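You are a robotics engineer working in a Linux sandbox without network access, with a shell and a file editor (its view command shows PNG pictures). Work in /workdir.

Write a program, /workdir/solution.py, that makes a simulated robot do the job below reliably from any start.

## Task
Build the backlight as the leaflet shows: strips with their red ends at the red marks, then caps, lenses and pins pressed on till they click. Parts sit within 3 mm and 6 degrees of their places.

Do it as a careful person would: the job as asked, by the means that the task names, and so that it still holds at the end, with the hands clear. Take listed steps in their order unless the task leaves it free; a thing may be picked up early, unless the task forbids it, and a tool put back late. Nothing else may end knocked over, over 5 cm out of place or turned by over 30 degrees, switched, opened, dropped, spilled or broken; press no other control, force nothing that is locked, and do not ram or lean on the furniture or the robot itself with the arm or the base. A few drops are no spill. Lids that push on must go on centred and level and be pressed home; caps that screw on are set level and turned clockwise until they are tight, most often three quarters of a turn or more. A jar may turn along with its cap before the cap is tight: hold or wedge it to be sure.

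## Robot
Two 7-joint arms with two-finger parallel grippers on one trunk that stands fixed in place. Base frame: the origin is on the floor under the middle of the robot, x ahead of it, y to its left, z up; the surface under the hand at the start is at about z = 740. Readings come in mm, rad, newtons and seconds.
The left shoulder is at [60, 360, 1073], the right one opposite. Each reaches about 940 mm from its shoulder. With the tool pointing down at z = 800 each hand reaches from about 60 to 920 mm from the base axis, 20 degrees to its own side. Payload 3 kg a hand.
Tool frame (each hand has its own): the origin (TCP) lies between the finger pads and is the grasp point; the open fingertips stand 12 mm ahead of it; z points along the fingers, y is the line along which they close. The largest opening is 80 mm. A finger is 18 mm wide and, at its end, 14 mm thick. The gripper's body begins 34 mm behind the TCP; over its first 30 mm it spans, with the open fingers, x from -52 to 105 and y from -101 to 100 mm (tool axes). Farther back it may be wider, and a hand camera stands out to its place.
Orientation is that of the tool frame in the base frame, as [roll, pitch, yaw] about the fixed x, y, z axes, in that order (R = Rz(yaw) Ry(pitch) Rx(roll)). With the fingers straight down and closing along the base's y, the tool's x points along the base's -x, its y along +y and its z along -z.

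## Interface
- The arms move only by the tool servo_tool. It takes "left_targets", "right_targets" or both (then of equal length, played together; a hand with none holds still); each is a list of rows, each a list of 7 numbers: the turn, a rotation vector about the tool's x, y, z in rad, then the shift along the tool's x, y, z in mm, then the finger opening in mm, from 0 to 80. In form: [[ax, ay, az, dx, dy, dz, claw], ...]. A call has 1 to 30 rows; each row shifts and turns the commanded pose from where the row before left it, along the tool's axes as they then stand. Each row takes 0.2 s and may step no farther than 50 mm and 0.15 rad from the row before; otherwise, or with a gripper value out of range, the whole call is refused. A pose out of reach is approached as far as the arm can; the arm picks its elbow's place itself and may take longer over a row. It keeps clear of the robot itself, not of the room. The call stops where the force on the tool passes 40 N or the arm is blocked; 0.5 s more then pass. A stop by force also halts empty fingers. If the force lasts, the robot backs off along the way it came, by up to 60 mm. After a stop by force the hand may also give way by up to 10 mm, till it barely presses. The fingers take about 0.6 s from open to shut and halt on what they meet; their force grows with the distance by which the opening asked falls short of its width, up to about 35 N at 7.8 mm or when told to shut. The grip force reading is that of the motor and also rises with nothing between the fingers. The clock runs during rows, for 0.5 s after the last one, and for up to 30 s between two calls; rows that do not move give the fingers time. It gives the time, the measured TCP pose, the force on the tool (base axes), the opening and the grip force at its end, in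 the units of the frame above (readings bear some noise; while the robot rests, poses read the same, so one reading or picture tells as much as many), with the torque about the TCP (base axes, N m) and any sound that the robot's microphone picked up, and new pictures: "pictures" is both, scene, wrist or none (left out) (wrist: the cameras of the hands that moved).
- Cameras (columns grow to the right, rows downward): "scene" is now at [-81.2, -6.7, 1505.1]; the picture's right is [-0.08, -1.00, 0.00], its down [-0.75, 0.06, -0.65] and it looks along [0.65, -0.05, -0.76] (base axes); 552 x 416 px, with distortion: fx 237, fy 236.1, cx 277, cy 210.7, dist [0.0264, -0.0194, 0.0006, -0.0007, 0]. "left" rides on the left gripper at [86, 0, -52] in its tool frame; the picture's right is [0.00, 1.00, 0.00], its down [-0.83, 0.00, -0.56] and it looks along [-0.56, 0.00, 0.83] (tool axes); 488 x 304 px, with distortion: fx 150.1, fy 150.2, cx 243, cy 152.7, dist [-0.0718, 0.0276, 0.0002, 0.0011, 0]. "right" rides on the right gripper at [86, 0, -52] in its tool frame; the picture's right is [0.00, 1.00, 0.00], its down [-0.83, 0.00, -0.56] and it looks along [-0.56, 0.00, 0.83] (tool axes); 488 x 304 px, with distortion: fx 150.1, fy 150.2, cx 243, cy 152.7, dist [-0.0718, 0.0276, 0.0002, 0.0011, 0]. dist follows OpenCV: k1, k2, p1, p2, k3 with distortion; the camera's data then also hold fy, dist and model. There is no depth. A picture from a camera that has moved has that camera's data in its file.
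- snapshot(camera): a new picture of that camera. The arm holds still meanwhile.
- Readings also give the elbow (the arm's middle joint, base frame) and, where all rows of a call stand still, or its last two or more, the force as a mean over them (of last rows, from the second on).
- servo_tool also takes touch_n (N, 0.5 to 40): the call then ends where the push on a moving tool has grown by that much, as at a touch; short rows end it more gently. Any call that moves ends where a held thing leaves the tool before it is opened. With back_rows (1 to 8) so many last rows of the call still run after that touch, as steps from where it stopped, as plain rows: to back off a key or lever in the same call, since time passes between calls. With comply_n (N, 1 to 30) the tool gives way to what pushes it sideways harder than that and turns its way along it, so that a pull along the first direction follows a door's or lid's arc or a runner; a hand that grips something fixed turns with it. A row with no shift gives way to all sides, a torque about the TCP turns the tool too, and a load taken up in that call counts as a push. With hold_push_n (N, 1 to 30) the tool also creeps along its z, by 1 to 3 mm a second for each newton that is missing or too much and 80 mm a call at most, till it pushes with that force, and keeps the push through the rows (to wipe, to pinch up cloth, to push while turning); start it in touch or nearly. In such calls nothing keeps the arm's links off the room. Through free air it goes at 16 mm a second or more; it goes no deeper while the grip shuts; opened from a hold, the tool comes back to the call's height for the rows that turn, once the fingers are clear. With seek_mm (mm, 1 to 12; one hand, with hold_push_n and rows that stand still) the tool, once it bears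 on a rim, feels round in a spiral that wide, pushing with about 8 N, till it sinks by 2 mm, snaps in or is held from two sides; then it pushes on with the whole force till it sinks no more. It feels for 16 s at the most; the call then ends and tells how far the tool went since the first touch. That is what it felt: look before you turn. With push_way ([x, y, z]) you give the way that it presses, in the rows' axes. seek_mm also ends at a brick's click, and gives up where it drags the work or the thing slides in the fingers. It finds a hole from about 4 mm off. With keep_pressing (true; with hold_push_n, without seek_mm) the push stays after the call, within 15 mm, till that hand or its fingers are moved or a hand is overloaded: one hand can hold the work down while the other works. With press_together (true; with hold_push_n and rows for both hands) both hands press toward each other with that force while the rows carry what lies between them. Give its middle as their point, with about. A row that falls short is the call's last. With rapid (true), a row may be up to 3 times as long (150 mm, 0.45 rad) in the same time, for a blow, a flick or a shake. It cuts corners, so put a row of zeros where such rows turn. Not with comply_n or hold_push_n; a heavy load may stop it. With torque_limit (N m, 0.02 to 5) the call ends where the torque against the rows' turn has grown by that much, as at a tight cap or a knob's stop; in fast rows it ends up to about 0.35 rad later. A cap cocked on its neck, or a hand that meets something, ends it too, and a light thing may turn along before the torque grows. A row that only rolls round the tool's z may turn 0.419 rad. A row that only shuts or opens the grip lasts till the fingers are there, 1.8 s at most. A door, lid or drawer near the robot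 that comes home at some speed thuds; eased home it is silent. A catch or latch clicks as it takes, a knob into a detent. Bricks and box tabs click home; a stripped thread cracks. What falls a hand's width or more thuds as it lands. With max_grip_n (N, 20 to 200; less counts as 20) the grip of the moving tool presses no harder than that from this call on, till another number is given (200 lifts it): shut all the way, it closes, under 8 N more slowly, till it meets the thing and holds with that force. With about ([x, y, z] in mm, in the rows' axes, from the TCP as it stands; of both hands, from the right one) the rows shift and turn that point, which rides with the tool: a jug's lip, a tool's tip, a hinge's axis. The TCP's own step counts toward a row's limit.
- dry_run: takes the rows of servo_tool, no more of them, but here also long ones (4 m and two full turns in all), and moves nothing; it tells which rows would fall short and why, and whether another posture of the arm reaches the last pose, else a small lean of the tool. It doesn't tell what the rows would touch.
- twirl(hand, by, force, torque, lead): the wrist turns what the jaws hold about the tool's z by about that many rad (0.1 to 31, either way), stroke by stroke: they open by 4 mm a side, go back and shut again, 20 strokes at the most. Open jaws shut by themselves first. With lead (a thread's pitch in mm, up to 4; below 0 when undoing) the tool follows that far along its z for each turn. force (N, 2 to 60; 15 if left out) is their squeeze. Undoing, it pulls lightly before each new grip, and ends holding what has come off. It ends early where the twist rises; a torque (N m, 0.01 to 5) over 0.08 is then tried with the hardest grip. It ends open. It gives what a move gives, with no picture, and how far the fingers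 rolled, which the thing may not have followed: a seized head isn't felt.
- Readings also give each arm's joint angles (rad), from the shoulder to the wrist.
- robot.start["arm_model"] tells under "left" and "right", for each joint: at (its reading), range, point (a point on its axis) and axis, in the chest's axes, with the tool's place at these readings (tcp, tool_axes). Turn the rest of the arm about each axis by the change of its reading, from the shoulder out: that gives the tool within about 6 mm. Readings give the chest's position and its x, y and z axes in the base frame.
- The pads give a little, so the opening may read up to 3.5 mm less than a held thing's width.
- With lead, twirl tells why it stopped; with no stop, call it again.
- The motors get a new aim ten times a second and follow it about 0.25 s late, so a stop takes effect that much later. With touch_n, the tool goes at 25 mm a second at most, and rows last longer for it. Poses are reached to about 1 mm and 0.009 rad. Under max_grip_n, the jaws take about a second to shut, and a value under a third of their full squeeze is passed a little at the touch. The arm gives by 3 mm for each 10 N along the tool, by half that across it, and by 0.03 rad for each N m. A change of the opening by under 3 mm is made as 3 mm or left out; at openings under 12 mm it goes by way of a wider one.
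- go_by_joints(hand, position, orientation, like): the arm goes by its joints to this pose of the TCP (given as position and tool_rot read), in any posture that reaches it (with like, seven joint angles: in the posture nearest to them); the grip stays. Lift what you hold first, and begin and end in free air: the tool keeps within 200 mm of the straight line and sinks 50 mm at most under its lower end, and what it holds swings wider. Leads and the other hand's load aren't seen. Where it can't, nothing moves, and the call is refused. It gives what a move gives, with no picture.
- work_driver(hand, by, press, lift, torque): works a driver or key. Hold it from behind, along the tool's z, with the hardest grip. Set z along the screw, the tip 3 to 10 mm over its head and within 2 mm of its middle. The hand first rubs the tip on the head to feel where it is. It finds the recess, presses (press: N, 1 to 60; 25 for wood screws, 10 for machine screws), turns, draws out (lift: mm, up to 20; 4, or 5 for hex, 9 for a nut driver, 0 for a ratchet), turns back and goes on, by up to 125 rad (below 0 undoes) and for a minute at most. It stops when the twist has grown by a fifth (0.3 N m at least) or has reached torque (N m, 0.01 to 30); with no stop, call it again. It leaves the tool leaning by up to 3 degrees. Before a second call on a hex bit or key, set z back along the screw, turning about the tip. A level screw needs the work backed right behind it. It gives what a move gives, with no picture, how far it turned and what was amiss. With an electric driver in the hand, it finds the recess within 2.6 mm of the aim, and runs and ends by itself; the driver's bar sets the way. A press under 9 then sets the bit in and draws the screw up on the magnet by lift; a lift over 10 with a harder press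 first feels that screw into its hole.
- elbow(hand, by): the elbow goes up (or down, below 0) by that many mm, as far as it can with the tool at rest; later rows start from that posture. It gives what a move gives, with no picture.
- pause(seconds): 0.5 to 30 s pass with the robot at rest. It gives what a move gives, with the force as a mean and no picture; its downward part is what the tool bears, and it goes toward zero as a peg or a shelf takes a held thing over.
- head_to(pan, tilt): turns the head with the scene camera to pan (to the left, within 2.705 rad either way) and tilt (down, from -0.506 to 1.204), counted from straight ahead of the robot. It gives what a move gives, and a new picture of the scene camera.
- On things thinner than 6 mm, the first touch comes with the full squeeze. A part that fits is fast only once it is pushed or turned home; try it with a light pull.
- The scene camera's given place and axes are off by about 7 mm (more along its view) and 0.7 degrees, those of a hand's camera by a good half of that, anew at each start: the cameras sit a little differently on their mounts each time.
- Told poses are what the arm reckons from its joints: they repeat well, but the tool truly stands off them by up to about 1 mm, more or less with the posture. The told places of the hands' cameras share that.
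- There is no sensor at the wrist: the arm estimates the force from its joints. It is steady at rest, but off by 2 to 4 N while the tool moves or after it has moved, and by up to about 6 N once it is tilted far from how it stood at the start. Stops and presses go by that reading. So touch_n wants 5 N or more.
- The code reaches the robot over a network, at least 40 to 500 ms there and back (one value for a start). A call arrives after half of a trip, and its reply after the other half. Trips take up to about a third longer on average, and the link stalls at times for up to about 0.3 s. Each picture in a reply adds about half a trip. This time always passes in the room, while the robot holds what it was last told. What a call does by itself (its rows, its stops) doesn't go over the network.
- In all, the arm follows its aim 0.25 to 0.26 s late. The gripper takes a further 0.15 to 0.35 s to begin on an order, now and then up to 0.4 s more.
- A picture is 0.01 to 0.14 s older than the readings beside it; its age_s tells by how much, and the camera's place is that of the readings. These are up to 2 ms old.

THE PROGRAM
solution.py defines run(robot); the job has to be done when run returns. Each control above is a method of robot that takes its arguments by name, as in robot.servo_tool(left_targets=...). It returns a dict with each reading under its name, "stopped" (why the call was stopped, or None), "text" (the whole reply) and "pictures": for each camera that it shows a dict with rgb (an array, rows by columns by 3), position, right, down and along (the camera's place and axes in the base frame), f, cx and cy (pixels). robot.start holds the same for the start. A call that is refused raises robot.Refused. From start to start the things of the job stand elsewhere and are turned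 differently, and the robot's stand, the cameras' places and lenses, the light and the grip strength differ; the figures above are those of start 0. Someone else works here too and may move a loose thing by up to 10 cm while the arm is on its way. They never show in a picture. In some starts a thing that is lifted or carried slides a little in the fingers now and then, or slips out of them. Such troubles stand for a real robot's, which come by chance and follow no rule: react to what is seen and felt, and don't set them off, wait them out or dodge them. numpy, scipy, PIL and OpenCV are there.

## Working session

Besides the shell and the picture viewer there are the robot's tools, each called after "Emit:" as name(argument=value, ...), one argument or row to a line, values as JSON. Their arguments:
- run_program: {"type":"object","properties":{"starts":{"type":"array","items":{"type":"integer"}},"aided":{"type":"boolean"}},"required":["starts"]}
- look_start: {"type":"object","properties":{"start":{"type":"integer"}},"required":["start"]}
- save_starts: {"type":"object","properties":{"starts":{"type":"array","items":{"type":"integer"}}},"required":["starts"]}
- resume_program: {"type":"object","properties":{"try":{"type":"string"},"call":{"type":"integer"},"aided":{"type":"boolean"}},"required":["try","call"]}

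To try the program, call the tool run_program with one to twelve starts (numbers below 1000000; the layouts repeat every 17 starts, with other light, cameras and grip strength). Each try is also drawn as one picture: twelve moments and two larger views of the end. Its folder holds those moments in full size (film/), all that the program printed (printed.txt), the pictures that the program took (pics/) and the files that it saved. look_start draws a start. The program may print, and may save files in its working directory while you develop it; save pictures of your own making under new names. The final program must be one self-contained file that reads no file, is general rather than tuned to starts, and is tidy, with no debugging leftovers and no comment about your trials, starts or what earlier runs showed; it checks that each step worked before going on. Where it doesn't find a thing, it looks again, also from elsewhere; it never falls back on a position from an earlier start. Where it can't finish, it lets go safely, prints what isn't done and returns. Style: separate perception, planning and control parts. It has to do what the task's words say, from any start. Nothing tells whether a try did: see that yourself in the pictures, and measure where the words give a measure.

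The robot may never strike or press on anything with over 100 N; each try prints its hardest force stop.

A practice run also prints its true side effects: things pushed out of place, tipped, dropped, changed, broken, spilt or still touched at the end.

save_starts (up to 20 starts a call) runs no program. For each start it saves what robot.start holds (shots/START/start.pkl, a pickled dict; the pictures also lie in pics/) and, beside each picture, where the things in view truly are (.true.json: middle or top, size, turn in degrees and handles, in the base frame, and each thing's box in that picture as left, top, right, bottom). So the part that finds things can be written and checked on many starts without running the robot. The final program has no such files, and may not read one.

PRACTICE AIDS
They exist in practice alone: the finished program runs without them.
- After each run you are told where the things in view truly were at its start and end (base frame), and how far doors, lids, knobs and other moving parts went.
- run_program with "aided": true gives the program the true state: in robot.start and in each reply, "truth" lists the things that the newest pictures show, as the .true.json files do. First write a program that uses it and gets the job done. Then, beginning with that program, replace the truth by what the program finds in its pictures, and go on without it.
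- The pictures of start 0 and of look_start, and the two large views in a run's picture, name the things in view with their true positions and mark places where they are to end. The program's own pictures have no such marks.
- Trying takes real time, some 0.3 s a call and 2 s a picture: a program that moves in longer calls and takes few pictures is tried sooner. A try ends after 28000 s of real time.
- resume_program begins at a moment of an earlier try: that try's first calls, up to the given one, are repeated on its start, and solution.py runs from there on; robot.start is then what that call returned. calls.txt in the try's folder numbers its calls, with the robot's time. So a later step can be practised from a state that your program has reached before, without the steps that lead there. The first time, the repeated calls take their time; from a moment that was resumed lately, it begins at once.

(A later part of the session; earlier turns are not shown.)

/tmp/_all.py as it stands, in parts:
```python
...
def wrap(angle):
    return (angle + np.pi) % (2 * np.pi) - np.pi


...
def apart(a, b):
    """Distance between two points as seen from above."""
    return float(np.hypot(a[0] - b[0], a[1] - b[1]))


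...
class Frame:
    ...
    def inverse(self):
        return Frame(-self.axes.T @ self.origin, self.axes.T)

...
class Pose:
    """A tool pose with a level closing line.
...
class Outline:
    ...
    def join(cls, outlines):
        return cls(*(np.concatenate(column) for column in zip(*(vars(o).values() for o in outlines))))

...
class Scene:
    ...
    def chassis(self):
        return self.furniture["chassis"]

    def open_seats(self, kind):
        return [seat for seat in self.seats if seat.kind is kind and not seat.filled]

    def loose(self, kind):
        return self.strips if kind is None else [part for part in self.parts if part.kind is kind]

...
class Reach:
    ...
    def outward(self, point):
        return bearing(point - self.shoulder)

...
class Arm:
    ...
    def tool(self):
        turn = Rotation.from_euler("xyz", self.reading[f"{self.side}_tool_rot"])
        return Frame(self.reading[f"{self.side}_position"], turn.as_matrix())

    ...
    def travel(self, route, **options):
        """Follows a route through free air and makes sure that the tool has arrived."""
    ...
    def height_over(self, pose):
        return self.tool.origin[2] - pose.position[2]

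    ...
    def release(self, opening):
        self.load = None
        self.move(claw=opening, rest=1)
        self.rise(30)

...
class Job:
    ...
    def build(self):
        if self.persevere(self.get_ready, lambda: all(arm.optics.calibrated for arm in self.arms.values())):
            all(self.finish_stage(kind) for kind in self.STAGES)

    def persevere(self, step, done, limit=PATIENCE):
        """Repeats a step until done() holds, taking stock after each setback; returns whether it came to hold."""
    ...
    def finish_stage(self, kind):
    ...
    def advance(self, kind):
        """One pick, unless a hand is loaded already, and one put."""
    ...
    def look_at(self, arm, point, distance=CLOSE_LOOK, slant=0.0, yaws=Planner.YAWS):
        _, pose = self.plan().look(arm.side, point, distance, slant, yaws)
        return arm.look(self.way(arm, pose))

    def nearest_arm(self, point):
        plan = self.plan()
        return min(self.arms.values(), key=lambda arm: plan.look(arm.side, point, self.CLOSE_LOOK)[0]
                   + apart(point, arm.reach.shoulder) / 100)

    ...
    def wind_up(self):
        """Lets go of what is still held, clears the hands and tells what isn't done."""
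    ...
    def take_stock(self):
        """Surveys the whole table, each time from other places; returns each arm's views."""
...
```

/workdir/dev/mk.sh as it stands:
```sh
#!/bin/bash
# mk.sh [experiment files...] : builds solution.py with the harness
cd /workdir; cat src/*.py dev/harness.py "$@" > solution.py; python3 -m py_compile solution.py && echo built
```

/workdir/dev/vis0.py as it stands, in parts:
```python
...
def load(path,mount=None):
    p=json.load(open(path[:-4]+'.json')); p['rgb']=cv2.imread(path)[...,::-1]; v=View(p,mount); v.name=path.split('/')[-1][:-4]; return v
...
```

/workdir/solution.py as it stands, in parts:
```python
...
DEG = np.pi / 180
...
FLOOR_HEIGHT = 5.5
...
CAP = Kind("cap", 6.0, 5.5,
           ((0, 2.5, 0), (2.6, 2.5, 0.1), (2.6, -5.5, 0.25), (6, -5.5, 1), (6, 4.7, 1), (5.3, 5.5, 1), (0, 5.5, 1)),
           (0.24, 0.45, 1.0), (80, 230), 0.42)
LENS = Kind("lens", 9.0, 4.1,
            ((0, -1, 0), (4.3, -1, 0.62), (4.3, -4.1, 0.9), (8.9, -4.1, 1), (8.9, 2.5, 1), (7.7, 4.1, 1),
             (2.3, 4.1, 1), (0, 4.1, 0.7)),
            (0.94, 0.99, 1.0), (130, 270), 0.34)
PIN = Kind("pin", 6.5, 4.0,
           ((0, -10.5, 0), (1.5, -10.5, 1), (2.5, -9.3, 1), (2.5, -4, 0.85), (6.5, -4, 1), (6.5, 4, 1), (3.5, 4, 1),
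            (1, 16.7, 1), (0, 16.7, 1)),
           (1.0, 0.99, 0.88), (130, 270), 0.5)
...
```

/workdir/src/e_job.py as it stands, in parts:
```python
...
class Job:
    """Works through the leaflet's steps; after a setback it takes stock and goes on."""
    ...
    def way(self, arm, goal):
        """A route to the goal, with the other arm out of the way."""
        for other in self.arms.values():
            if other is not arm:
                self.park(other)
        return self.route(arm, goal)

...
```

```bash
cd /workdir && cat > dev/xj.py <<'E'
_DETAIL=[]; _STATES={}; CAP_CLOCK=1300
_LAY={0:(563,-34),1:(501,-53),2:(694,-14),3:(607,89),4:(641,-55),5:(614,-8),6:(570,-6),7:(532,-157),8:(620,20),9:(608,-80),10:(654,39),11:(636,-151),12:(583,1),13:(619,-9),14:(694,-2),15:(612,7),16:(713,-3)}
class _Stop(BaseException): pass
def _f(p): return f'({p.position[0]:.0f},{p.position[1]:.0f},{p.position[2]:.1f} y{p.yaw/DEG:.0f} l{p.lean/DEG:.0f})'
def _p(p): return 'gone' if p is None else f'{p.kind.name}{p.centre.round(1)} t{p.tilt/DEG:.0f} y{wrap(p.yaw)/DEG:.0f}'
def _wrap(cls,name,after=None,before=None):
    f=getattr(cls,name)
    def g(self,*a,**k):
        if before: before(self,*a,**k)
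        r=f(self,*a,**k)
        if after: after(self,r,*a,**k)
        return r
    setattr(cls,name,g)
def _layout(rec):
    c=[t for t in rec.start.get('truth') or [] if 'chassis' in t['name']]
    return min(_LAY,key=lambda s:apart(_LAY[s],c[0]['centre'])) if c else None
class _P(_pickle.Pickler):
    def persistent_id(s,o): return 'robot' if isinstance(o,Recorder) else o.name if isinstance(o,Kind) else None
def _dump(job):
    import io
    b=io.BytesIO(); keep=[a.reading for a in job.arms.values()]
    for a in job.arms.values(): a.reading={k:v for k,v in a.reading.items() if k not in('pictures','truth')}
    _P(b).dump(job)
    for a,r in zip(job.arms.values(),keep): a.reading=r
    return b.getvalue()
def _load(data,rec):
    import io
    class U(_pickle.Unpickler):
        def persistent_load(s,i): return rec if i=='robot' else {'cap':CAP,'lens':LENS,'pin':PIN}[i]
    return U(io.BytesIO(data)).load()
def instrument(rec,job):
    import builtins
    def log(*a):
        _DETAIL.append(f'[{rec.n}|{rec.last.get("clock")}] '+' '.join(map(str,a)))
    rec.say=log
    def loud(*a): builtins.print(f'[{rec.n}|{rec.last.get("clock"):.0f}]',*[str(x)[:160] if 'Traceback' not in str(x) else x for x in a]); log('!!',*a)
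    globals()['print']=loud
    def near(p):
        T=[t for t in rec.truth or [] if t['name'].split()[-1] in ('cap','lens','pin')]
        if not T or p is None: return ''
        t=min(T,key=lambda t:np.linalg.norm(t['centre']-p.centre)); return f"T {t['name'].split()[-1]} d{(t['centre']-p.centre).round(1)} t{t['tilt']} y{t['yaw']}"
    def surveyed(s,r,views):
        log('SURVEY',round(s.table,1),{n[:3]:(*f.origin[:2].round().astype(int).tolist(),round(f.yaw/DEG)) for n,f in s.furniture.items()},'strips',len(s.strips),{k.name:len(s.loose(k)) for k in (CAP,LENS,PIN)})
    def check(s,*a,**k):
        if rec.last.get('clock',0)>rec.cap: raise _Stop()
    rec.cap=rec.last.get('clock',0)+CAP_CLOCK
    _wrap(Job,'advance',before=lambda s,k: (_STATES.__setitem__(rec.n,_dump(s)),log('ADVANCE',k and k.name),check(s)))
    _wrap(Job,'take_stock',before=check)
    _wrap(Scene,'survey',surveyed)
    _wrap(Scene,'track_chassis',lambda s,r,v: log('  chassis',r and (r.origin.round(1),round(r.yaw/DEG,2))))
    _wrap(Scene,'shows_filled',lambda s,r,v,seat: r or log('  filled?',seat,r))
    _wrap(Job,'inspect',lambda s,r,arm,part: log('INSPECT',arm.side,_p(r[0]),near(r[0] or part)))
    _wrap(Job,'examine',lambda s,r,views,part: log('  examine',len(views),_p(r),'q',rec.q,near(r)))
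    idf=identify
    def ident(*a,**k):
        r=idf(*a,**k); rec.q=[round(float(x.quality),2) for x in r]; return r
    globals()['identify']=ident
    sih=strip_in_hand
    def sih2(view,hold):
        r=sih(view,hold); log('  in hand',r and ((hold.inverse()@r).origin.round(1),(Rotation.from_matrix((hold.inverse()@r).axes).as_rotvec()/DEG).round(1))); return r
    globals()['strip_in_hand']=sih2
    def lowered(s,r,goal,beyond=0):
        log('  lower',s.side,_f(goal),'over',round(r,1),'xy',(s.tool.origin-goal.position)[:2].round(1),'yaw',round((Pose.near(s.tool,goal.yaw).yaw-goal.yaw)/DEG,2),'F',s.force,'touch' if s.reading['stopped'] else ''); s.goal=goal
    _wrap(Arm,'lower',lowered)
    _wrap(Arm,'take',lambda s,r,part,tr: log('  grip',s.opening,(s.load.hold if part else s.load.hold.inverse()).origin.round(1),'seating' if tr.seating else f'put lean {tr.put_lean/DEG:.0f}'))
    st=lambda s: f'F{s.force} over {s.height_over(s.goal):.1f} xy {(s.tool.origin-s.goal.position)[:2].round(1)}'
    _wrap(Arm,'bear_down',lambda s,r,f: log('  bear',f,st(s),'CLICK' if r else '',s.reading['stopped'] or ''))
    _wrap(Arm,'ease_off',lambda s,r: r and log('  ease CLICK'))
    _wrap(Arm,'feel_in',lambda s,r: log('  FEEL',st(s),'CLICK' if r else ''))
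    _wrap(Job,'seat_part',lambda s,r,arm: log('SEATED',sum(x.filled for x in s.scene.seats)))
    _wrap(Job,'set_down',lambda s,r,arm: log('SET DOWN'))
    _wrap(Job,'lay_strip',lambda s,r,arm: log('LAID'))
def _resumed(rec):
    """the state saved at the moment that a resumed try begins with"""
    import glob
    if rec.start.get('clock',0)<1: return None
    run,call=open('/workdir/dev/resume.txt').read().split()
    job=_load(_pickle.load(open(glob.glob(f'/workdir/runs/{run}/states.pkl')[0],'rb'))[int(call)],rec); rec.n=int(call)
    for a in job.arms.values(): a.reading=rec.start
    return job
def scenario(rec,job): job.build()
def experiment(rec):
    rec.verbose=False
    job=_resumed(rec) or Job(rec); instrument(rec,job)
    try:
        try: scenario(rec,job)
        finally: job.wind_up()
    except _Stop: print('clock cap')
    except Exception: print(_tb.format_exc())
    open('detail.txt','w').write('\n'.join(_DETAIL)+'\n'); _pickle.dump(_STATES,open('states.pkl','wb'))
E
cat > dev/xd.py <<'E'
def scenario(rec,job):
    lay=_layout(rec); print('layout',lay); rng=np.random.default_rng(lay)
    if lay in (5,9,11):
        seat_part=Job.seat_part; count={}
        def gallery(s):
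            for x,y,d,sl in ((0,0,260,0),(-90,0,200,0),(90,0,200,0),(-90,45,140,0),(90,45,140,0),(90,-45,140,0),(-90,-45,140,0),(0,0,170,25)):
                p=s.scene.chassis((x,y,FLOOR_HEIGHT))
                with contextlib.suppress(Setback): s.look_at(s.nearest_arm(p),p,d,sl*DEG)
            print('GALLERY')
        def dropping(s,arm):
            k=arm.load.part.kind; count[k.name]=count.get(k.name,0)+1
            if k is CAP or (k is LENS and count['lens']<=3): return seat_part(s,arm)
            spot=s.scene.chassis((rng.uniform(-150,150),rng.uniform(-90,90),rng.uniform(50,70)))
            arm.travel(s.way(arm,Pose(spot,arm.reach.outward(spot))))
            arm.release(30); print('DROPPED',k.name)
            if k is LENS and count['lens']<9: s.scene.open_seats(LENS)
        Job.seat_part=dropping
        job.persevere(job.get_ready, lambda: all(arm.optics.calibrated for arm in job.arms.values()))
        if job.finish_stage(None) and job.finish_stage(CAP):
            job.persevere(lambda: job.advance(LENS),lambda: count.get('lens',0)>=9,5)
            job.persevere(lambda: job.advance(PIN),lambda: count.get('pin',0)>=2,3)
            gallery(job); job.take_stock()
    else: job.build()
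E
dev/mk.sh dev/xj.py dev/xd.py
```

```text
built
```

Emit:
run_program(
  starts=[17,18,19,20,21,22,23,24,26,28,30,31],
  aided=true,
)

```text
start 17: the program ran to its end; ended at 1314 s after 470 calls; force stops 3, the hardest at 40 N; side effects: none; picture: runs/013_start17/film.png
truly, at the start (base frame, mm): backlight chassis middle [563.0, -34.0, 750.0], turned 17.0 degrees; diode strip middle [673.0, -222.0, 762.0], turned 0.0 degrees; diode strip middle [673.0, -272.0, 762.0], turned 0.0 degrees; diode strip middle [673.0, -322.0, 762.0], turned 0.0 degrees; retaining cap middle [761.0, -405.0, 757.0], turned -107.0 degrees; retaining cap middle [805.0, -533.0, 745.0], turned -76.0 degrees; retaining cap middle [707.0, -400.0, 757.0], turned -1.0 degrees; retaining cap middle [496.0, -370.0, 745.0], turned 28.0 degrees; diode lens middle [690.0, 357.0, 744.0], turned -50.0 degrees; diode lens middle [791.0, 376.0, 744.0], turned -75.0 degrees; diode lens middle [805.0, 232.0, 744.0], turned 5.0 degrees; diode lens middle [746.0, 380.0, 744.0], turned 30.0 degrees; diode lens middle [701.0, 270.0, 756.0], turned -90.0 degrees; diode lens middle [701.0, 228.0, 756.0], turned -90.0 degrees; diode lens middle [535.0, 255.0, 744.0], turned 78.0 degrees; diode lens middle [655.0, 270.0, 756.0], turned -90.0 degrees
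truly, at the end (base frame, mm): backlight chassis middle [551.0, -44.0, 750.0], turned 19.0 degrees; diode strip middle [532.0, 12.0, 755.0], turned 19.0 degrees; diode strip middle [551.0, -45.0, 755.0], turned 19.0 degrees; diode strip middle [571.0, -101.0, 755.0], turned 19.0 degrees; retaining cap middle [678.0, 0.0, 759.0], turned -133.0 degrees; retaining cap middle [459.0, -140.0, 759.0], turned 74.0 degrees; retaining cap middle [659.0, 57.0, 759.0], turned -23.0 degrees; retaining cap middle [440.0, -83.0, 759.0], turned 81.0 degrees; retaining cap middle [420.0, -27.0, 759.0], turned 45.0 degrees; diode lens middle [496.0, -128.0, 757.0], turned 132.0 degrees; diode lens middle [456.0, -14.0, 757.0], turned -133.0 degrees; diode lens middle [532.0, 12.0, 757.0], turned -22.0 degrees; diode lens middle [476.0, -71.0, 757.0], turned 1.0 degrees; diode lens middle [607.0, 38.0, 757.0], turned -88.0 degrees; diode lens middle [551.0, -45.0, 757.0], turned -88.0 degrees; diode lens middle [647.0, -75.0, 757.0], turned 78.0 degrees
[0|0] layout 0
[314|833] Trying again: the pin did not click.
[359|972] Trying again: the pin did not click.
[404|1116] Trying again: the pin did not click.
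[450|1255] Trying again: the pin did not click.
[470|1314] Not done: pin at (-40, 30)
[470|1314] clock cap
[470|1314] wall 5998 calls 470

start 18: the program ran to its end; ended at 1350 s after 525 calls; force stops 9, the hardest at 43 N; side effects: none; picture: runs/013_start18/film.png
truly, at the start (base frame, mm): backlight chassis middle [501.0, -53.0, 750.0], turned 11.0 degrees; diode strip middle [673.0, -222.0, 762.0], turned 0.0 degrees; diode strip middle [673.0, -272.0, 762.0], turned 0.0 degrees; diode strip middle [673.0, -322.0, 762.0], turned 0.0 degrees; retaining cap middle [780.0, -390.0, 745.0], turned -160.0 degrees; retaining cap middle [739.0, -506.0, 745.0], turned -44.0 degrees; retaining cap middle [676.0, -381.0, 757.0], turned -91.0 degrees; retaining cap middle [551.0, -495.0, 745.0], turned 125.0 degrees; retaining cap middle [499.0, -395.0, 745.0], turned -49.0 degrees; retaining cap middle [593.0, -547.0, 745.0], turned -174.0 degrees; diode lens middle [815.0, 360.0, 744.0], turned -74.0 degrees; diode lens middle [756.0, 177.0, 756.0], turned -124.0 degrees; diode lens middle [892.0, 254.0, 744.0], turned -84.0 degrees; diode lens middle [658.0, 426.0, 744.0], turned -85.0 degrees; diode lens middle [718.0, 203.0, 756.0], turned -124.0 degrees; diode lens middle [696.0, 130.0, 749.0], turned 142.0 degrees
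truly, at the end (base frame, mm): backlight chassis middle [512.0, -56.0, 750.0], turned 13.0 degrees; diode strip middle [500.0, 3.0, 755.0], turned 13.0 degrees; diode strip middle [513.0, -56.0, 755.0], turned 12.0 degrees; diode strip middle [526.0, -114.0, 755.0], turned 13.0 degrees; retaining cap middle [397.0, -81.0, 759.0], turned -69.0 degrees; retaining cap middle [384.0, -22.0, 759.0], turned 77.0 degrees; retaining cap middle [657.0, -85.0, 759.0], turned -98.0 degrees; retaining cap middle [410.0, -140.0, 759.0], turned -167.0 degrees; retaining cap middle [644.0, -26.0, 759.0], turned -49.0 degrees; retaining cap middle [631.0, 32.0, 759.0], turned -134.0 degrees; diode lens middle [500.0, 3.0, 757.0], turned -105.0 degrees; diode lens middle [526.0, -114.0, 757.0], turned 166.0 degrees; diode lens middle [448.0, -132.0, 757.0], turned -104.0 degrees; diode lens middle [435.0, -73.0, 757.0], turned -114.0 degrees; diode lens middle [604.0, -97.0, 757.0], turned -165.0 degrees; diode lens middle [422.0, -15.0, 757.0], turned 167.0 degrees
[0|0] layout 1
[179|460] Trying again: the left hand lost its load.
[230|571] Trying again: the lens did not click.
[283|701] Trying again: the lens did not click.
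[343|852] Trying again: the left hand lost its load.
[476|1205] Trying again: the pin did not click.
[518|1334] Trying again: the pin did not click.
[525|1350] Not done: pin at (-40, 30)
[525|1350] clock cap
[525|1350] wall 5595 calls 525

start 19: the program ran to its end; ended at 921 s after 357 calls; force stops 1, the hardest at 40 N; side effects: none; picture: runs/013_start19/film.png
truly, at the start (base frame, mm): backlight chassis middle [694.0, -14.0, 750.0], turned 89.0 degrees; diode strip middle [673.0, -222.0, 762.0], turned 0.0 degrees; diode strip middle [673.0, -272.0, 762.0], turned 0.0 degrees; diode strip middle [673.0, -322.0, 762.0], turned 0.0 degrees; retaining cap middle [663.0, -364.0, 757.0], turned 111.0 degrees; retaining cap middle [681.0, -462.0, 745.0], turned 157.0 degrees; retaining cap middle [622.0, -399.0, 757.0], turned -72.0 degrees; retaining cap middle [704.0, -488.0, 745.0], turned -65.0 degrees; diode lens middle [701.0, 312.0, 756.0], turned -90.0 degrees; diode lens middle [733.0, 276.0, 756.0], turned 81.0 degrees; diode lens middle [701.0, 228.0, 756.0], turned -90.0 degrees; diode lens middle [689.0, 358.0, 744.0], turned 71.0 degrees; diode lens middle [655.0, 270.0, 756.0], turned -90.0 degrees; diode lens middle [655.0, 228.0, 756.0], turned -90.0 degrees; support pin middle [742.0, 398.0, 746.0], turned 33.0 degrees; support pin middle [536.0, 212.0, 746.0], turned 177.0 degrees
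truly, at the end (base frame, mm): backlight chassis middle [697.0, -20.0, 750.0], turned 88.0 degrees; diode strip middle [638.0, -19.0, 755.0], turned 88.0 degrees; diode strip middle [698.0, -21.0, 755.0], turned 88.0 degrees; diode strip middle [758.0, -23.0, 755.0], turned 88.0 degrees; retaining cap middle [703.0, 114.0, 759.0], turned -39.0 degrees; retaining cap middle [633.0, -136.0, 759.0], turned -66.0 degrees; retaining cap middle [643.0, 117.0, 759.0], turned 114.0 degrees; retaining cap middle [762.0, 112.0, 759.0], turned -83.0 degrees; retaining cap middle [753.0, -141.0, 759.0], turned 107.0 degrees; retaining cap middle [693.0, -138.0, 759.0], turned 130.0 degrees; diode lens middle [695.0, -101.0, 757.0], turned 28.0 degrees; diode lens middle [635.0, -98.0, 757.0], turned 22.0 degrees; diode lens middle [698.0, -21.0, 757.0], turned -18.0 degrees; diode lens middle [758.0, -23.0, 757.0], turned -89.0 degrees; diode lens middle [701.0, 59.0, 757.0], turned 80.0 degrees; diode lens middle [638.0, -19.0, 757.0], turned -90.0 degrees
[0|0] layout 2
[357|921] The backlight is built.
[357|921] wall 3865 calls 357

start 20: the program ran to its end; ended at 1315 s after 501 calls; force stops 7, the hardest at 45 N; side effects: none; picture: runs/013_start20/film.png
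truly, at the start (base frame, mm): backlight chassis middle [607.0, 89.0, 750.0], turned -87.0 degrees; diode strip middle [673.0, -122.0, 762.0], turned 0.0 degrees; diode strip middle [673.0, -172.0, 762.0], turned 0.0 degrees; diode strip middle [673.0, -222.0, 762.0], turned 0.0 degrees; retaining cap middle [612.0, -320.0, 757.0], turned 69.0 degrees; retaining cap middle [570.0, -339.0, 757.0], turned 123.0 degrees; retaining cap middle [523.0, -375.0, 745.0], turned 45.0 degrees; diode lens middle [800.0, 455.0, 744.0], turned 155.0 degrees; diode lens middle [747.0, 370.0, 756.0], turned -90.0 degrees; diode lens middle [781.0, 237.0, 744.0], turned 87.0 degrees; diode lens middle [691.0, 461.0, 744.0], turned 90.0 degrees; diode lens middle [701.0, 370.0, 756.0], turned -90.0 degrees; diode lens middle [701.0, 328.0, 756.0], turned -90.0 degrees; diode lens middle [522.0, 376.0, 744.0], turned 33.0 degrees; diode lens middle [642.0, 376.0, 756.0], turned 31.0 degrees; diode lens middle [672.0, 276.0, 744.0], turned -15.0 degrees
truly, at the end (base frame, mm): backlight chassis middle [615.0, 90.0, 750.0], turned -87.0 degrees; diode strip middle [556.0, 87.0, 755.0], turned -87.0 degrees; diode strip middle [615.0, 90.0, 755.0], turned -87.0 degrees; diode strip middle [675.0, 93.0, 755.0], turned -88.0 degrees; retaining cap middle [610.0, 208.0, 759.0], turned 141.0 degrees; retaining cap middle [622.0, -45.0, 759.0], turned 51.0 degrees; retaining cap middle [562.0, -47.0, 759.0], turned 113.0 degrees; retaining cap middle [670.0, 211.0, 760.0], turned -15.0 degrees; diode lens middle [612.0, 170.0, 757.0], turned 142.0 degrees; diode lens middle [619.0, 10.0, 757.0], turned -89.0 degrees; diode lens middle [675.0, 93.0, 757.0], turned 87.0 degrees; diode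 lens middle [721.0, 639.0, 744.0], turned -1.0 degrees; diode lens middle [679.0, 13.0, 757.0], turned -151.0 degrees; diode lens middle [671.0, 174.0, 758.0], turned -91.0 degrees; diode lens middle [559.0, 7.0, 758.0], turned 18.0 degrees; diode lens middle [615.0, 90.0, 757.0], turned 45.0 degrees
[0|0] layout 3
[168|463] Trying again: the cap did not click.
[215|580] Trying again: the cap did not click.
[264|704] Trying again: the cap did not click.
[450|1160] Trying again: the left hand lost its load.
[465|1210] Trying again: a lens is not where it was.
[501|1315] Not done: lens at (-80, -60), pin at (-40, 30), pin at (40, -30)
[501|1315] clock cap
[501|1315] wall 5082 calls 501

start 21: the program ran to its end; ended at 1312 s after 491 calls; force stops 1, the hardest at 40 N; side effects: none; picture: runs/013_start21/film.png
truly, at the start (base frame, mm): backlight chassis middle [641.0, -55.0, 750.0], turned -96.0 degrees; diode strip middle [759.0, -277.0, 762.0], turned -3.0 degrees; diode strip middle [756.0, -326.0, 762.0], turned -3.0 degrees; diode strip middle [754.0, -376.0, 762.0], turned -3.0 degrees; retaining cap middle [710.0, -454.0, 757.0], turned -90.0 degrees; retaining cap middle [648.0, -458.0, 757.0], turned -77.0 degrees; retaining cap middle [598.0, -505.0, 745.0], turned -82.0 degrees; diode lens middle [845.0, 276.0, 744.0], turned -173.0 degrees; diode lens middle [849.0, 229.0, 744.0], turned 32.0 degrees; diode lens middle [731.0, 262.0, 756.0], turned 22.0 degrees; diode lens middle [751.0, 220.0, 756.0], turned -90.0 degrees; diode lens middle [751.0, 178.0, 756.0], turned -90.0 degrees; diode lens middle [655.0, 342.0, 744.0], turned 80.0 degrees; diode lens middle [705.0, 220.0, 756.0], turned -90.0 degrees; diode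 lens middle [688.0, 181.0, 756.0], turned 127.0 degrees; support pin middle [507.0, 190.0, 746.0], turned 108.0 degrees
truly, at the end (base frame, mm): backlight chassis middle [641.0, -56.0, 750.0], turned -96.0 degrees; diode strip middle [581.0, -49.0, 755.0], turned -96.0 degrees; diode strip middle [701.0, -61.0, 755.0], turned -96.0 degrees; diode strip middle [641.0, -55.0, 755.0], turned -96.0 degrees; retaining cap middle [593.0, 68.0, 759.0], turned -138.0 degrees; retaining cap middle [713.0, 55.0, 759.0], turned -124.0 degrees; retaining cap middle [653.0, 62.0, 759.0], turned 162.0 degrees; retaining cap middle [567.0, -184.0, 759.0], turned 178.0 degrees; retaining cap middle [627.0, -190.0, 759.0], turned -81.0 degrees; diode lens middle [633.0, -135.0, 757.0], turned -130.0 degrees; diode lens middle [573.0, -129.0, 757.0], turned 17.0 degrees; diode lens middle [701.0, -61.0, 757.0], turned -86.0 degrees; diode lens middle [581.0, -49.0, 757.0], turned -158.0 degrees; diode lens middle [589.0, 30.0, 757.0], turned -76.0 degrees; diode lens middle [649.0, 24.0, 757.0], turned -90.0 degrees; diode lens middle [692.0, -141.0, 757.0], turned 141.0 degrees
[0|0] layout 4
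[58|195] Trying again: the right hand lost its load.
[95|289] Trying again: a cap can't be taken.
[154|446] Trying again: the right hand lost its load.
[194|556] Trying again: the right hand lost its load.
[369|972] Trying again: the left hand lost its load.
[455|1210] Trying again: the left hand lost its load.
[491|1312] Not done: pin at (-40, 30)
[491|1312] clock cap
[491|1312] wall 4488 calls 491

start 22: the program ran to its end; ended at 875 s after 324 calls; force stops 0; side effects: none; picture: runs/013_start22/film.png
truly, at the start (base frame, mm): backlight chassis middle [614.0, -8.0, 750.0], turned -93.0 degrees; diode strip middle [731.0, -236.0, 762.0], turned 0.0 degrees; diode strip middle [731.0, -286.0, 762.0], turned 0.0 degrees; diode strip middle [731.0, -336.0, 762.0], turned 0.0 degrees; retaining cap middle [557.0, -383.0, 757.0], turned -162.0 degrees; retaining cap middle [494.0, -384.0, 757.0], turned -96.0 degrees; retaining cap middle [613.0, -514.0, 745.0], turned -142.0 degrees; diode lens middle [804.0, 295.0, 744.0], turned -111.0 degrees; diode lens middle [742.0, 299.0, 756.0], turned -91.0 degrees; diode lens middle [758.0, 23.0, 744.0], turned -90.0 degrees; diode lens middle [697.0, 342.0, 756.0], turned -91.0 degrees; diode lens middle [696.0, 300.0, 756.0], turned -91.0 degrees; diode lens middle [683.0, 238.0, 756.0], turned 58.0 degrees; diode lens middle [651.0, 343.0, 756.0], turned -91.0 degrees; diode lens middle [650.0, 301.0, 756.0], turned -91.0 degrees; diode lens middle [609.0, 265.0, 756.0], turned -96.0 degrees
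truly, at the end (base frame, mm): backlight chassis middle [617.0, -8.0, 750.0], turned -93.0 degrees; diode strip middle [556.0, -5.0, 755.0], turned -93.0 degrees; diode strip middle [617.0, -8.0, 755.0], turned -93.0 degrees; diode strip middle [677.0, -11.0, 755.0], turned -93.0 degrees; retaining cap middle [670.0, -145.0, 759.0], turned -142.0 degrees; retaining cap middle [682.0, 107.0, 759.0], turned -87.0 degrees; retaining cap middle [562.0, 113.0, 759.0], turned -147.0 degrees; retaining cap middle [610.0, -143.0, 759.0], turned 128.0 degrees; retaining cap middle [550.0, -140.0, 759.0], turned -49.0 degrees; retaining cap middle [622.0, 110.0, 759.0], turned -141.0 degrees; diode lens middle [592.0, -110.0, 748.0], turned -48.0 degrees; diode lens middle [637.0, -160.0, 748.0], turned -58.0 degrees; diode lens middle [677.0, -11.0, 757.0], turned -90.0 degrees; diode lens middle [697.0, 341.0, 756.0], turned -91.0 degrees; diode lens middle [536.0, 24.0, 748.0], turned -82.0 degrees; diode lens middle [681.0, 69.0, 757.0], turned 57.0 degrees
[0|0] layout 5
[187|472] Trying again: the left hand lost its load.
[206|534] DROPPED lens
[213|551] DROPPED lens
[220|567] DROPPED lens
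[229|586] DROPPED lens
[236|603] DROPPED lens
[290|772] DROPPED pin
[313|836] GALLERY
[324|875] Not done: lens at (-80, -60), lens at (0, -60), lens at (80, -60), lens at (-80, 0), lens at (80, 0), lens at (80, 60), pin at (-40, 30), pin at (40, -30)
[324|875] wall 2845 calls 324

start 23: the program ran to its end; ended at 1334 s after 512 calls; force stops 7, the hardest at 46 N; side effects: none; picture: runs/013_start23/film.png
truly, at the start (base frame, mm): backlight chassis middle [570.0, -6.0, 750.0], turned -28.0 degrees; diode strip middle [661.0, -217.0, 762.0], turned 2.0 degrees; diode strip middle [663.0, -267.0, 762.0], turned 2.0 degrees; diode strip middle [664.0, -317.0, 762.0], turned 2.0 degrees; retaining cap middle [681.0, -411.0, 757.0], turned 95.0 degrees; retaining cap middle [640.0, -541.0, 745.0], turned -115.0 degrees; retaining cap middle [641.0, -386.0, 757.0], turned -81.0 degrees; retaining cap middle [773.0, -410.0, 745.0], turned -158.0 degrees; retaining cap middle [555.0, -381.0, 745.0], turned -51.0 degrees; retaining cap middle [509.0, -473.0, 745.0], turned 121.0 degrees; diode lens middle [893.0, 262.0, 744.0], turned 24.0 degrees; diode lens middle [796.0, 302.0, 744.0], turned -43.0 degrees; diode lens middle [815.0, 237.0, 744.0], turned -47.0 degrees; diode lens middle [799.0, 369.0, 744.0], turned 139.0 degrees; diode lens middle [701.0, 270.0, 756.0], turned -90.0 degrees; diode lens middle [701.0, 228.0, 756.0], turned -90.0 degrees
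truly, at the end (base frame, mm): backlight chassis middle [571.0, -11.0, 750.0], turned -29.0 degrees; diode strip middle [600.0, 41.0, 755.0], turned -29.0 degrees; diode strip middle [542.0, -64.0, 755.0], turned -29.0 degrees; diode strip middle [571.0, -12.0, 755.0], turned -29.0 degrees; retaining cap middle [660.0, -129.0, 759.0], turned -161.0 degrees; retaining cap middle [497.0, 98.0, 759.0], turned -53.0 degrees; retaining cap middle [439.0, -7.0, 759.0], turned -117.0 degrees; retaining cap middle [468.0, 46.0, 759.0], turned 97.0 degrees; retaining cap middle [689.0, -76.0, 759.0], turned 121.0 degrees; diode lens middle [501.0, 27.0, 757.0], turned -135.0 degrees; diode lens middle [542.0, -64.0, 757.0], turned -44.0 degrees; diode lens middle [613.0, -103.0, 757.0], turned 177.0 degrees; diode lens middle [530.0, 79.0, 757.0], turned 103.0 degrees; diode lens middle [642.0, -50.0, 757.0], turned -137.0 degrees; diode lens middle [671.0, 3.0, 757.0], turned -92.0 degrees; diode lens middle [472.0, -26.0, 757.0], turned 0.0 degrees
[0|0] layout 6
[41|164] Trying again: the right hand lost its load.
[70|251] Trying again: the right hand lost its load.
[231|605] Trying again: the lens did not click.
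[348|867] Trying again: the lens did not click.
[470|1207] Trying again: there is no place for the pin.
[505|1319] Trying again: the pin did not click.
[512|1334] Not done: pin at (-40, 30), pin at (40, -30)
[512|1334] clock cap
[512|1334] wall 5163 calls 512

start 24: the program ran to its end; ended at 1188 s after 483 calls; force stops 33, the hardest at 52 N; side effects: none; picture: runs/013_start24/film.png
truly, at the start (base frame, mm): backlight chassis middle [532.0, -157.0, 750.0], turned 174.0 degrees; diode strip middle [720.0, -326.0, 762.0], turned -1.0 degrees; diode strip middle [719.0, -376.0, 762.0], turned -1.0 degrees; diode strip middle [718.0, -426.0, 762.0], turned -1.0 degrees; retaining cap middle [650.0, -583.0, 745.0], turned -80.0 degrees; retaining cap middle [672.0, -480.0, 757.0], turned -92.0 degrees; retaining cap middle [656.0, -527.0, 757.0], turned 124.0 degrees; retaining cap middle [531.0, -484.0, 745.0], turned -86.0 degrees; retaining cap middle [527.0, -570.0, 745.0], turned -66.0 degrees; diode lens middle [734.0, 216.0, 756.0], turned 18.0 degrees; diode lens middle [748.0, 15.0, 744.0], turned -62.0 degrees; diode lens middle [681.0, 293.0, 744.0], turned -52.0 degrees; diode lens middle [692.0, 196.0, 756.0], turned -92.0 degrees; diode lens middle [691.0, 154.0, 756.0], turned -92.0 degrees; diode lens middle [666.0, 247.0, 756.0], turned -168.0 degrees; diode lens middle [640.0, 210.0, 756.0], turned 156.0 degrees
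truly, at the end (base frame, mm): backlight chassis middle [547.0, -161.0, 750.0], turned 175.0 degrees; diode strip middle [547.0, -161.0, 755.0], turned 175.0 degrees; diode strip middle [542.0, -221.0, 755.0], turned 175.0 degrees; diode strip middle [552.0, -101.0, 755.0], turned 175.0 degrees; retaining cap middle [660.0, -231.0, 759.0], turned -11.0 degrees; retaining cap middle [418.0, -90.0, 759.0], turned 22.0 degrees; retaining cap middle [482.0, -354.0, 746.0], turned -125.0 degrees; retaining cap middle [665.0, -171.0, 759.0], turned 137.0 degrees; retaining cap middle [413.0, -150.0, 759.0], turned -26.0 degrees; retaining cap middle [670.0, -111.0, 759.0], turned -69.0 degrees; diode lens middle [819.0, 230.0, 744.0], turned 129.0 degrees; diode lens middle [734.0, 216.0, 756.0], turned 18.0 degrees; diode lens middle [748.0, 15.0, 744.0], turned -62.0 degrees; diode lens middle [681.0, 293.0, 744.0], turned -52.0 degrees; diode lens middle [692.0, 196.0, 756.0], turned -92.0 degrees; diode lens middle [691.0, 154.0, 756.0], turned -92.0 degrees
[0|0] layout 7
[35|143] Trying again: no strip that can be taken is in sight.
[90|274] Trying again: the cap did not click.
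[130|369] Trying again: the cap did not click.
[212|553] Trying again: no loose cap is in sight.
[252|645] Trying again: the cap did not click.
[277|721] Trying again: the right hand lost its load.
[316|803] Trying again: the cap did not click.
[363|907] Trying again: the cap did not click.
[405|1003] Trying again: the cap did not click.
[452|1104] Trying again: the cap did not click.
[480|1180] Trying again: the right hand lost its load.
[483|1188] Not done: cap at (135, 60), lens at (-80, -60), lens at (0, -60), lens at (80, -60), lens at (-80, 0), lens at (0, 0), lens at (80, 0), lens at (-80, 60), lens 
[483|1188] wall 5150 calls 483

start 26: the program ran to its end; ended at 709 s after 273 calls; force stops 0; side effects: none; picture: runs/013_start26/film.png
truly, at the start (base frame, mm): backlight chassis middle [608.0, -80.0, 750.0], turned 2.0 degrees; diode strip middle [552.0, -246.0, 762.0], turned 3.0 degrees; diode strip middle [555.0, -296.0, 762.0], turned 3.0 degrees; diode strip middle [557.0, -346.0, 762.0], turned 3.0 degrees; retaining cap middle [794.0, -422.0, 757.0], turned -69.0 degrees; retaining cap middle [729.0, -563.0, 745.0], turned 30.0 degrees; retaining cap middle [748.0, -409.0, 757.0], turned -118.0 degrees; retaining cap middle [540.0, -561.0, 745.0], turned -18.0 degrees; retaining cap middle [514.0, -433.0, 745.0], turned -12.0 degrees; retaining cap middle [537.0, -476.0, 745.0], turned 26.0 degrees; diode lens middle [764.0, 347.0, 744.0], turned -152.0 degrees; diode lens middle [747.0, 220.0, 756.0], turned -90.0 degrees; diode lens middle [737.0, 110.0, 744.0], turned -56.0 degrees; diode lens middle [701.0, 262.0, 756.0], turned -90.0 degrees; diode lens middle [701.0, 220.0, 756.0], turned -90.0 degrees; diode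 lens middle [723.0, 163.0, 756.0], turned -121.0 degrees
truly, at the end (base frame, mm): backlight chassis middle [611.0, -81.0, 750.0], turned 2.0 degrees; diode strip middle [609.0, -22.0, 755.0], turned 2.0 degrees; diode strip middle [610.0, -81.0, 755.0], turned 2.0 degrees; diode strip middle [613.0, -142.0, 755.0], turned 2.0 degrees; retaining cap middle [495.0, -146.0, 759.0], turned 119.0 degrees; retaining cap middle [493.0, -86.0, 759.0], turned 42.0 degrees; retaining cap middle [491.0, -26.0, 759.0], turned 41.0 degrees; diode lens middle [764.0, 347.0, 744.0], turned -152.0 degrees; diode lens middle [450.0, -28.0, 750.0], turned -130.0 degrees; diode lens middle [689.0, -19.0, 757.0], turned -56.0 degrees; diode lens middle [696.0, -111.0, 748.0], turned -67.0 degrees; diode lens middle [609.0, -22.0, 757.0], turned -137.0 degrees; diode lens middle [588.0, -85.0, 757.0], turned -36.0 degrees; diode lens middle [692.0, -39.0, 748.0], turned 97.0 degrees; diode lens middle [610.0, -81.0, 757.0], turned -105.0 degrees; support pin middle [695.0, 15.0, 755.0], turned 162.0 degrees
[0|0] layout 9
[178|444] Trying again: the left arm finds no way.
[195|495] DROPPED lens
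[202|510] DROPPED lens
[209|532] DROPPED lens
[216|548] DROPPED lens
[223|564] DROPPED lens
[230|579] DROPPED pin
[251|642] DROPPED pin
[262|669] GALLERY
[273|709] Not done: lens at (-80, -60), lens at (0, -60), lens at (80, -60), lens at (-80, 0), lens at (80, 0), lens at (-80, 60), pin at (-40, 30), pin at (40, -30)
[273|709] wall 2478 calls 273

start 28: the program ran to its end; ended at 839 s after 305 calls; force stops 1, the hardest at 43 N; side effects: none; picture: runs/013_start28/film.png
truly, at the start (base frame, mm): backlight chassis middle [636.0, -151.0, 750.0], turned 173.0 degrees; diode strip middle [662.0, -314.0, 762.0], turned 3.0 degrees; diode strip middle [665.0, -364.0, 762.0], turned 3.0 degrees; diode strip middle [667.0, -414.0, 762.0], turned 3.0 degrees; retaining cap middle [877.0, -433.0, 745.0], turned -118.0 degrees; retaining cap middle [770.0, -489.0, 745.0], turned -142.0 degrees; retaining cap middle [706.0, -610.0, 745.0], turned 16.0 degrees; retaining cap middle [549.0, -490.0, 745.0], turned 25.0 degrees; retaining cap middle [542.0, -597.0, 745.0], turned -127.0 degrees; diode lens middle [815.0, 257.0, 756.0], turned -100.0 degrees; diode lens middle [805.0, 218.0, 756.0], turned -79.0 degrees; diode lens middle [714.0, 93.0, 744.0], turned -90.0 degrees; diode lens middle [752.0, 251.0, 756.0], turned -79.0 degrees; diode lens middle [757.0, 160.0, 756.0], turned -133.0 degrees; diode lens middle [762.0, 11.0, 744.0], turned -23.0 degrees; diode lens middle [707.0, 242.0, 756.0], turned -79.0 degrees
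truly, at the end (base frame, mm): backlight chassis middle [638.0, -150.0, 750.0], turned 173.0 degrees; diode strip middle [646.0, -90.0, 755.0], turned 172.0 degrees; diode strip middle [638.0, -150.0, 755.0], turned 172.0 degrees; diode strip middle [630.0, -209.0, 755.0], turned 173.0 degrees; retaining cap middle [496.0, -191.0, 759.0], turned 60.0 degrees; retaining cap middle [504.0, -132.0, 759.0], turned -65.0 degrees; retaining cap middle [512.0, -73.0, 759.0], turned 130.0 degrees; diode lens middle [814.0, 257.0, 756.0], turned -100.0 degrees; diode lens middle [804.0, 217.0, 756.0], turned -79.0 degrees; diode lens middle [567.0, -80.0, 757.0], turned 180.0 degrees; diode lens middle [751.0, 250.0, 756.0], turned -79.0 degrees; diode lens middle [603.0, -130.0, 753.0], turned 157.0 degrees; diode lens middle [638.0, -150.0, 757.0], turned -21.0 degrees; diode lens middle [546.0, -168.0, 748.0], turned -66.0 degrees; diode lens middle [584.0, -117.0, 748.0], turned -105.0 degrees; diode lens middle [646.0, -90.0, 757.0], turned 175.0 degrees
[0|0] layout 11
[184|483] Trying again: the left arm finds no way.
[196|522] Trying again: the left arm finds no way.
[206|558] Trying again: the left arm finds no way.
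[219|601] DROPPED lens
[226|617] DROPPED lens
[235|636] DROPPED lens
[257|701] DROPPED pin
[277|762] Trying again: the left arm finds no way.
[288|789] GALLERY
[305|839] Not done: lens at (-80, -60), lens at (-80, 0), lens at (80, 0), lens at (-80, 60), lens at (0, 60), lens at (80, 60), pin at (-40, 30), pin at (40, -30)
[305|839] wall 3146 calls 305

start 30: the program ran to its end; ended at 1184 s after 470 calls; force stops 1, the hardest at 41 N; side effects: none; picture: runs/013_start30/film.png
truly, at the start (base frame, mm): backlight chassis middle [619.0, -9.0, 750.0], turned -93.0 degrees; diode strip middle [673.0, -221.0, 762.0], turned 1.0 degrees; diode strip middle [674.0, -271.0, 762.0], turned 1.0 degrees; diode strip middle [674.0, -321.0, 762.0], turned 1.0 degrees; retaining cap middle [690.0, -537.0, 745.0], turned 60.0 degrees; retaining cap middle [665.0, -502.0, 745.0], turned 152.0 degrees; retaining cap middle [507.0, -369.0, 745.0], turned 114.0 degrees; retaining cap middle [477.0, -415.0, 745.0], turned -33.0 degrees; diode lens middle [808.0, 371.0, 744.0], turned 24.0 degrees; diode lens middle [780.0, 173.0, 744.0], turned 18.0 degrees; diode lens middle [797.0, 213.0, 744.0], turned -106.0 degrees; diode lens middle [769.0, 428.0, 744.0], turned -131.0 degrees; diode lens middle [701.0, 270.0, 756.0], turned -90.0 degrees; diode lens middle [723.0, 176.0, 744.0], turned -95.0 degrees; diode lens middle [555.0, 249.0, 744.0], turned -135.0 degrees; diode lens middle [655.0, 270.0, 756.0], turned -90.0 degrees
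truly, at the end (base frame, mm): backlight chassis middle [599.0, 7.0, 750.0], turned -84.0 degrees; diode strip middle [540.0, 1.0, 755.0], turned -84.0 degrees; diode strip middle [599.0, 7.0, 755.0], turned -84.0 degrees; diode strip middle [659.0, 12.0, 755.0], turned -85.0 degrees; retaining cap middle [588.0, 124.0, 759.0], turned 34.0 degrees; retaining cap middle [612.0, -127.0, 759.0], turned 69.0 degrees; retaining cap middle [528.0, 119.0, 759.0], turned 113.0 degrees; retaining cap middle [672.0, -122.0, 759.0], turned 26.0 degrees; retaining cap middle [552.0, -133.0, 759.0], turned 170.0 degrees; retaining cap middle [647.0, 130.0, 759.0], turned -116.0 degrees; diode lens middle [592.0, 86.0, 757.0], turned 5.0 degrees; diode lens middle [659.0, 12.0, 757.0], turned 26.0 degrees; diode lens middle [651.0, 92.0, 757.0], turned -82.0 degrees; diode lens middle [607.0, -73.0, 757.0], turned 88.0 degrees; diode lens middle [599.0, 7.0, 757.0], turned -67.0 degrees; diode lens middle [532.0, 80.0, 757.0], turned -63.0 degrees
[0|0] layout 13
[205|514] Trying again: the chassis is not where it was.
[423|1070] Trying again: the pin did not click.
[470|1184] The backlight is built.
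[470|1184] wall 5033 calls 470

start 31: the program ran to its end; ended at 1336 s after 492 calls; force stops 5, the hardest at 43 N; side effects: none; picture: runs/013_start31/film.png
truly, at the start (base frame, mm): backlight chassis middle [694.0, -2.0, 750.0], turned -170.0 degrees; diode strip middle [689.0, -201.0, 762.0], turned 0.0 degrees; diode strip middle [689.0, -251.0, 762.0], turned 0.0 degrees; diode strip middle [688.0, -301.0, 762.0], turned 0.0 degrees; retaining cap middle [504.0, -367.0, 745.0], turned -1.0 degrees; retaining cap middle [579.0, -508.0, 745.0], turned -121.0 degrees; diode lens middle [922.0, 285.0, 744.0], turned 37.0 degrees; diode lens middle [846.0, 304.0, 756.0], turned 82.0 degrees; diode lens middle [824.0, 161.0, 744.0], turned -98.0 degrees; diode lens middle [887.0, 367.0, 744.0], turned -127.0 degrees; diode lens middle [801.0, 270.0, 756.0], turned -90.0 degrees; diode lens middle [802.0, 195.0, 749.0], turned -1.0 degrees; diode lens middle [763.0, 423.0, 744.0], turned -125.0 degrees; diode lens middle [745.0, 279.0, 756.0], turned -33.0 degrees; diode lens middle [764.0, 214.0, 756.0], turned -138.0 degrees; support pin middle [631.0, 395.0, 746.0], turned 1.0 degrees
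truly, at the end (base frame, mm): backlight chassis middle [702.0, -8.0, 750.0], turned -172.0 degrees; diode strip middle [694.0, 51.0, 755.0], turned -172.0 degrees; diode strip middle [702.0, -8.0, 755.0], turned -172.0 degrees; diode strip middle [711.0, -68.0, 755.0], turned -172.0 degrees; retaining cap middle [810.0, 68.0, 759.0], turned -8.0 degrees; retaining cap middle [827.0, -51.0, 759.0], turned 15.0 degrees; retaining cap middle [819.0, 8.0, 759.0], turned 114.0 degrees; retaining cap middle [577.0, -86.0, 759.0], turned 132.0 degrees; retaining cap middle [560.0, 32.0, 759.0], turned 148.0 degrees; retaining cap middle [568.0, -27.0, 759.0], turned -34.0 degrees; diode lens middle [623.0, -20.0, 757.0], turned 50.0 degrees; diode lens middle [631.0, -79.0, 757.0], turned -88.0 degrees; diode lens middle [694.0, 51.0, 757.0], turned -117.0 degrees; diode lens middle [711.0, -68.0, 757.0], turned -113.0 degrees; diode lens middle [615.0, 40.0, 757.0], turned -107.0 degrees; diode lens middle [790.0, -56.0, 757.0], turned -30.0 degrees
[0|0] layout 14
[57|200] Trying again: the strip did not go over its studs.
[76|261] Trying again: the strip did not go over its studs.
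[91|299] Trying again: the right hand lost its load.
[434|1167] Trying again: the pin did not click.
[473|1285] Trying again: the pin did not click.
[492|1336] Not done: pin at (-40, 30)
[492|1336] clock cap
[492|1336] wall 5531 calls 492
```

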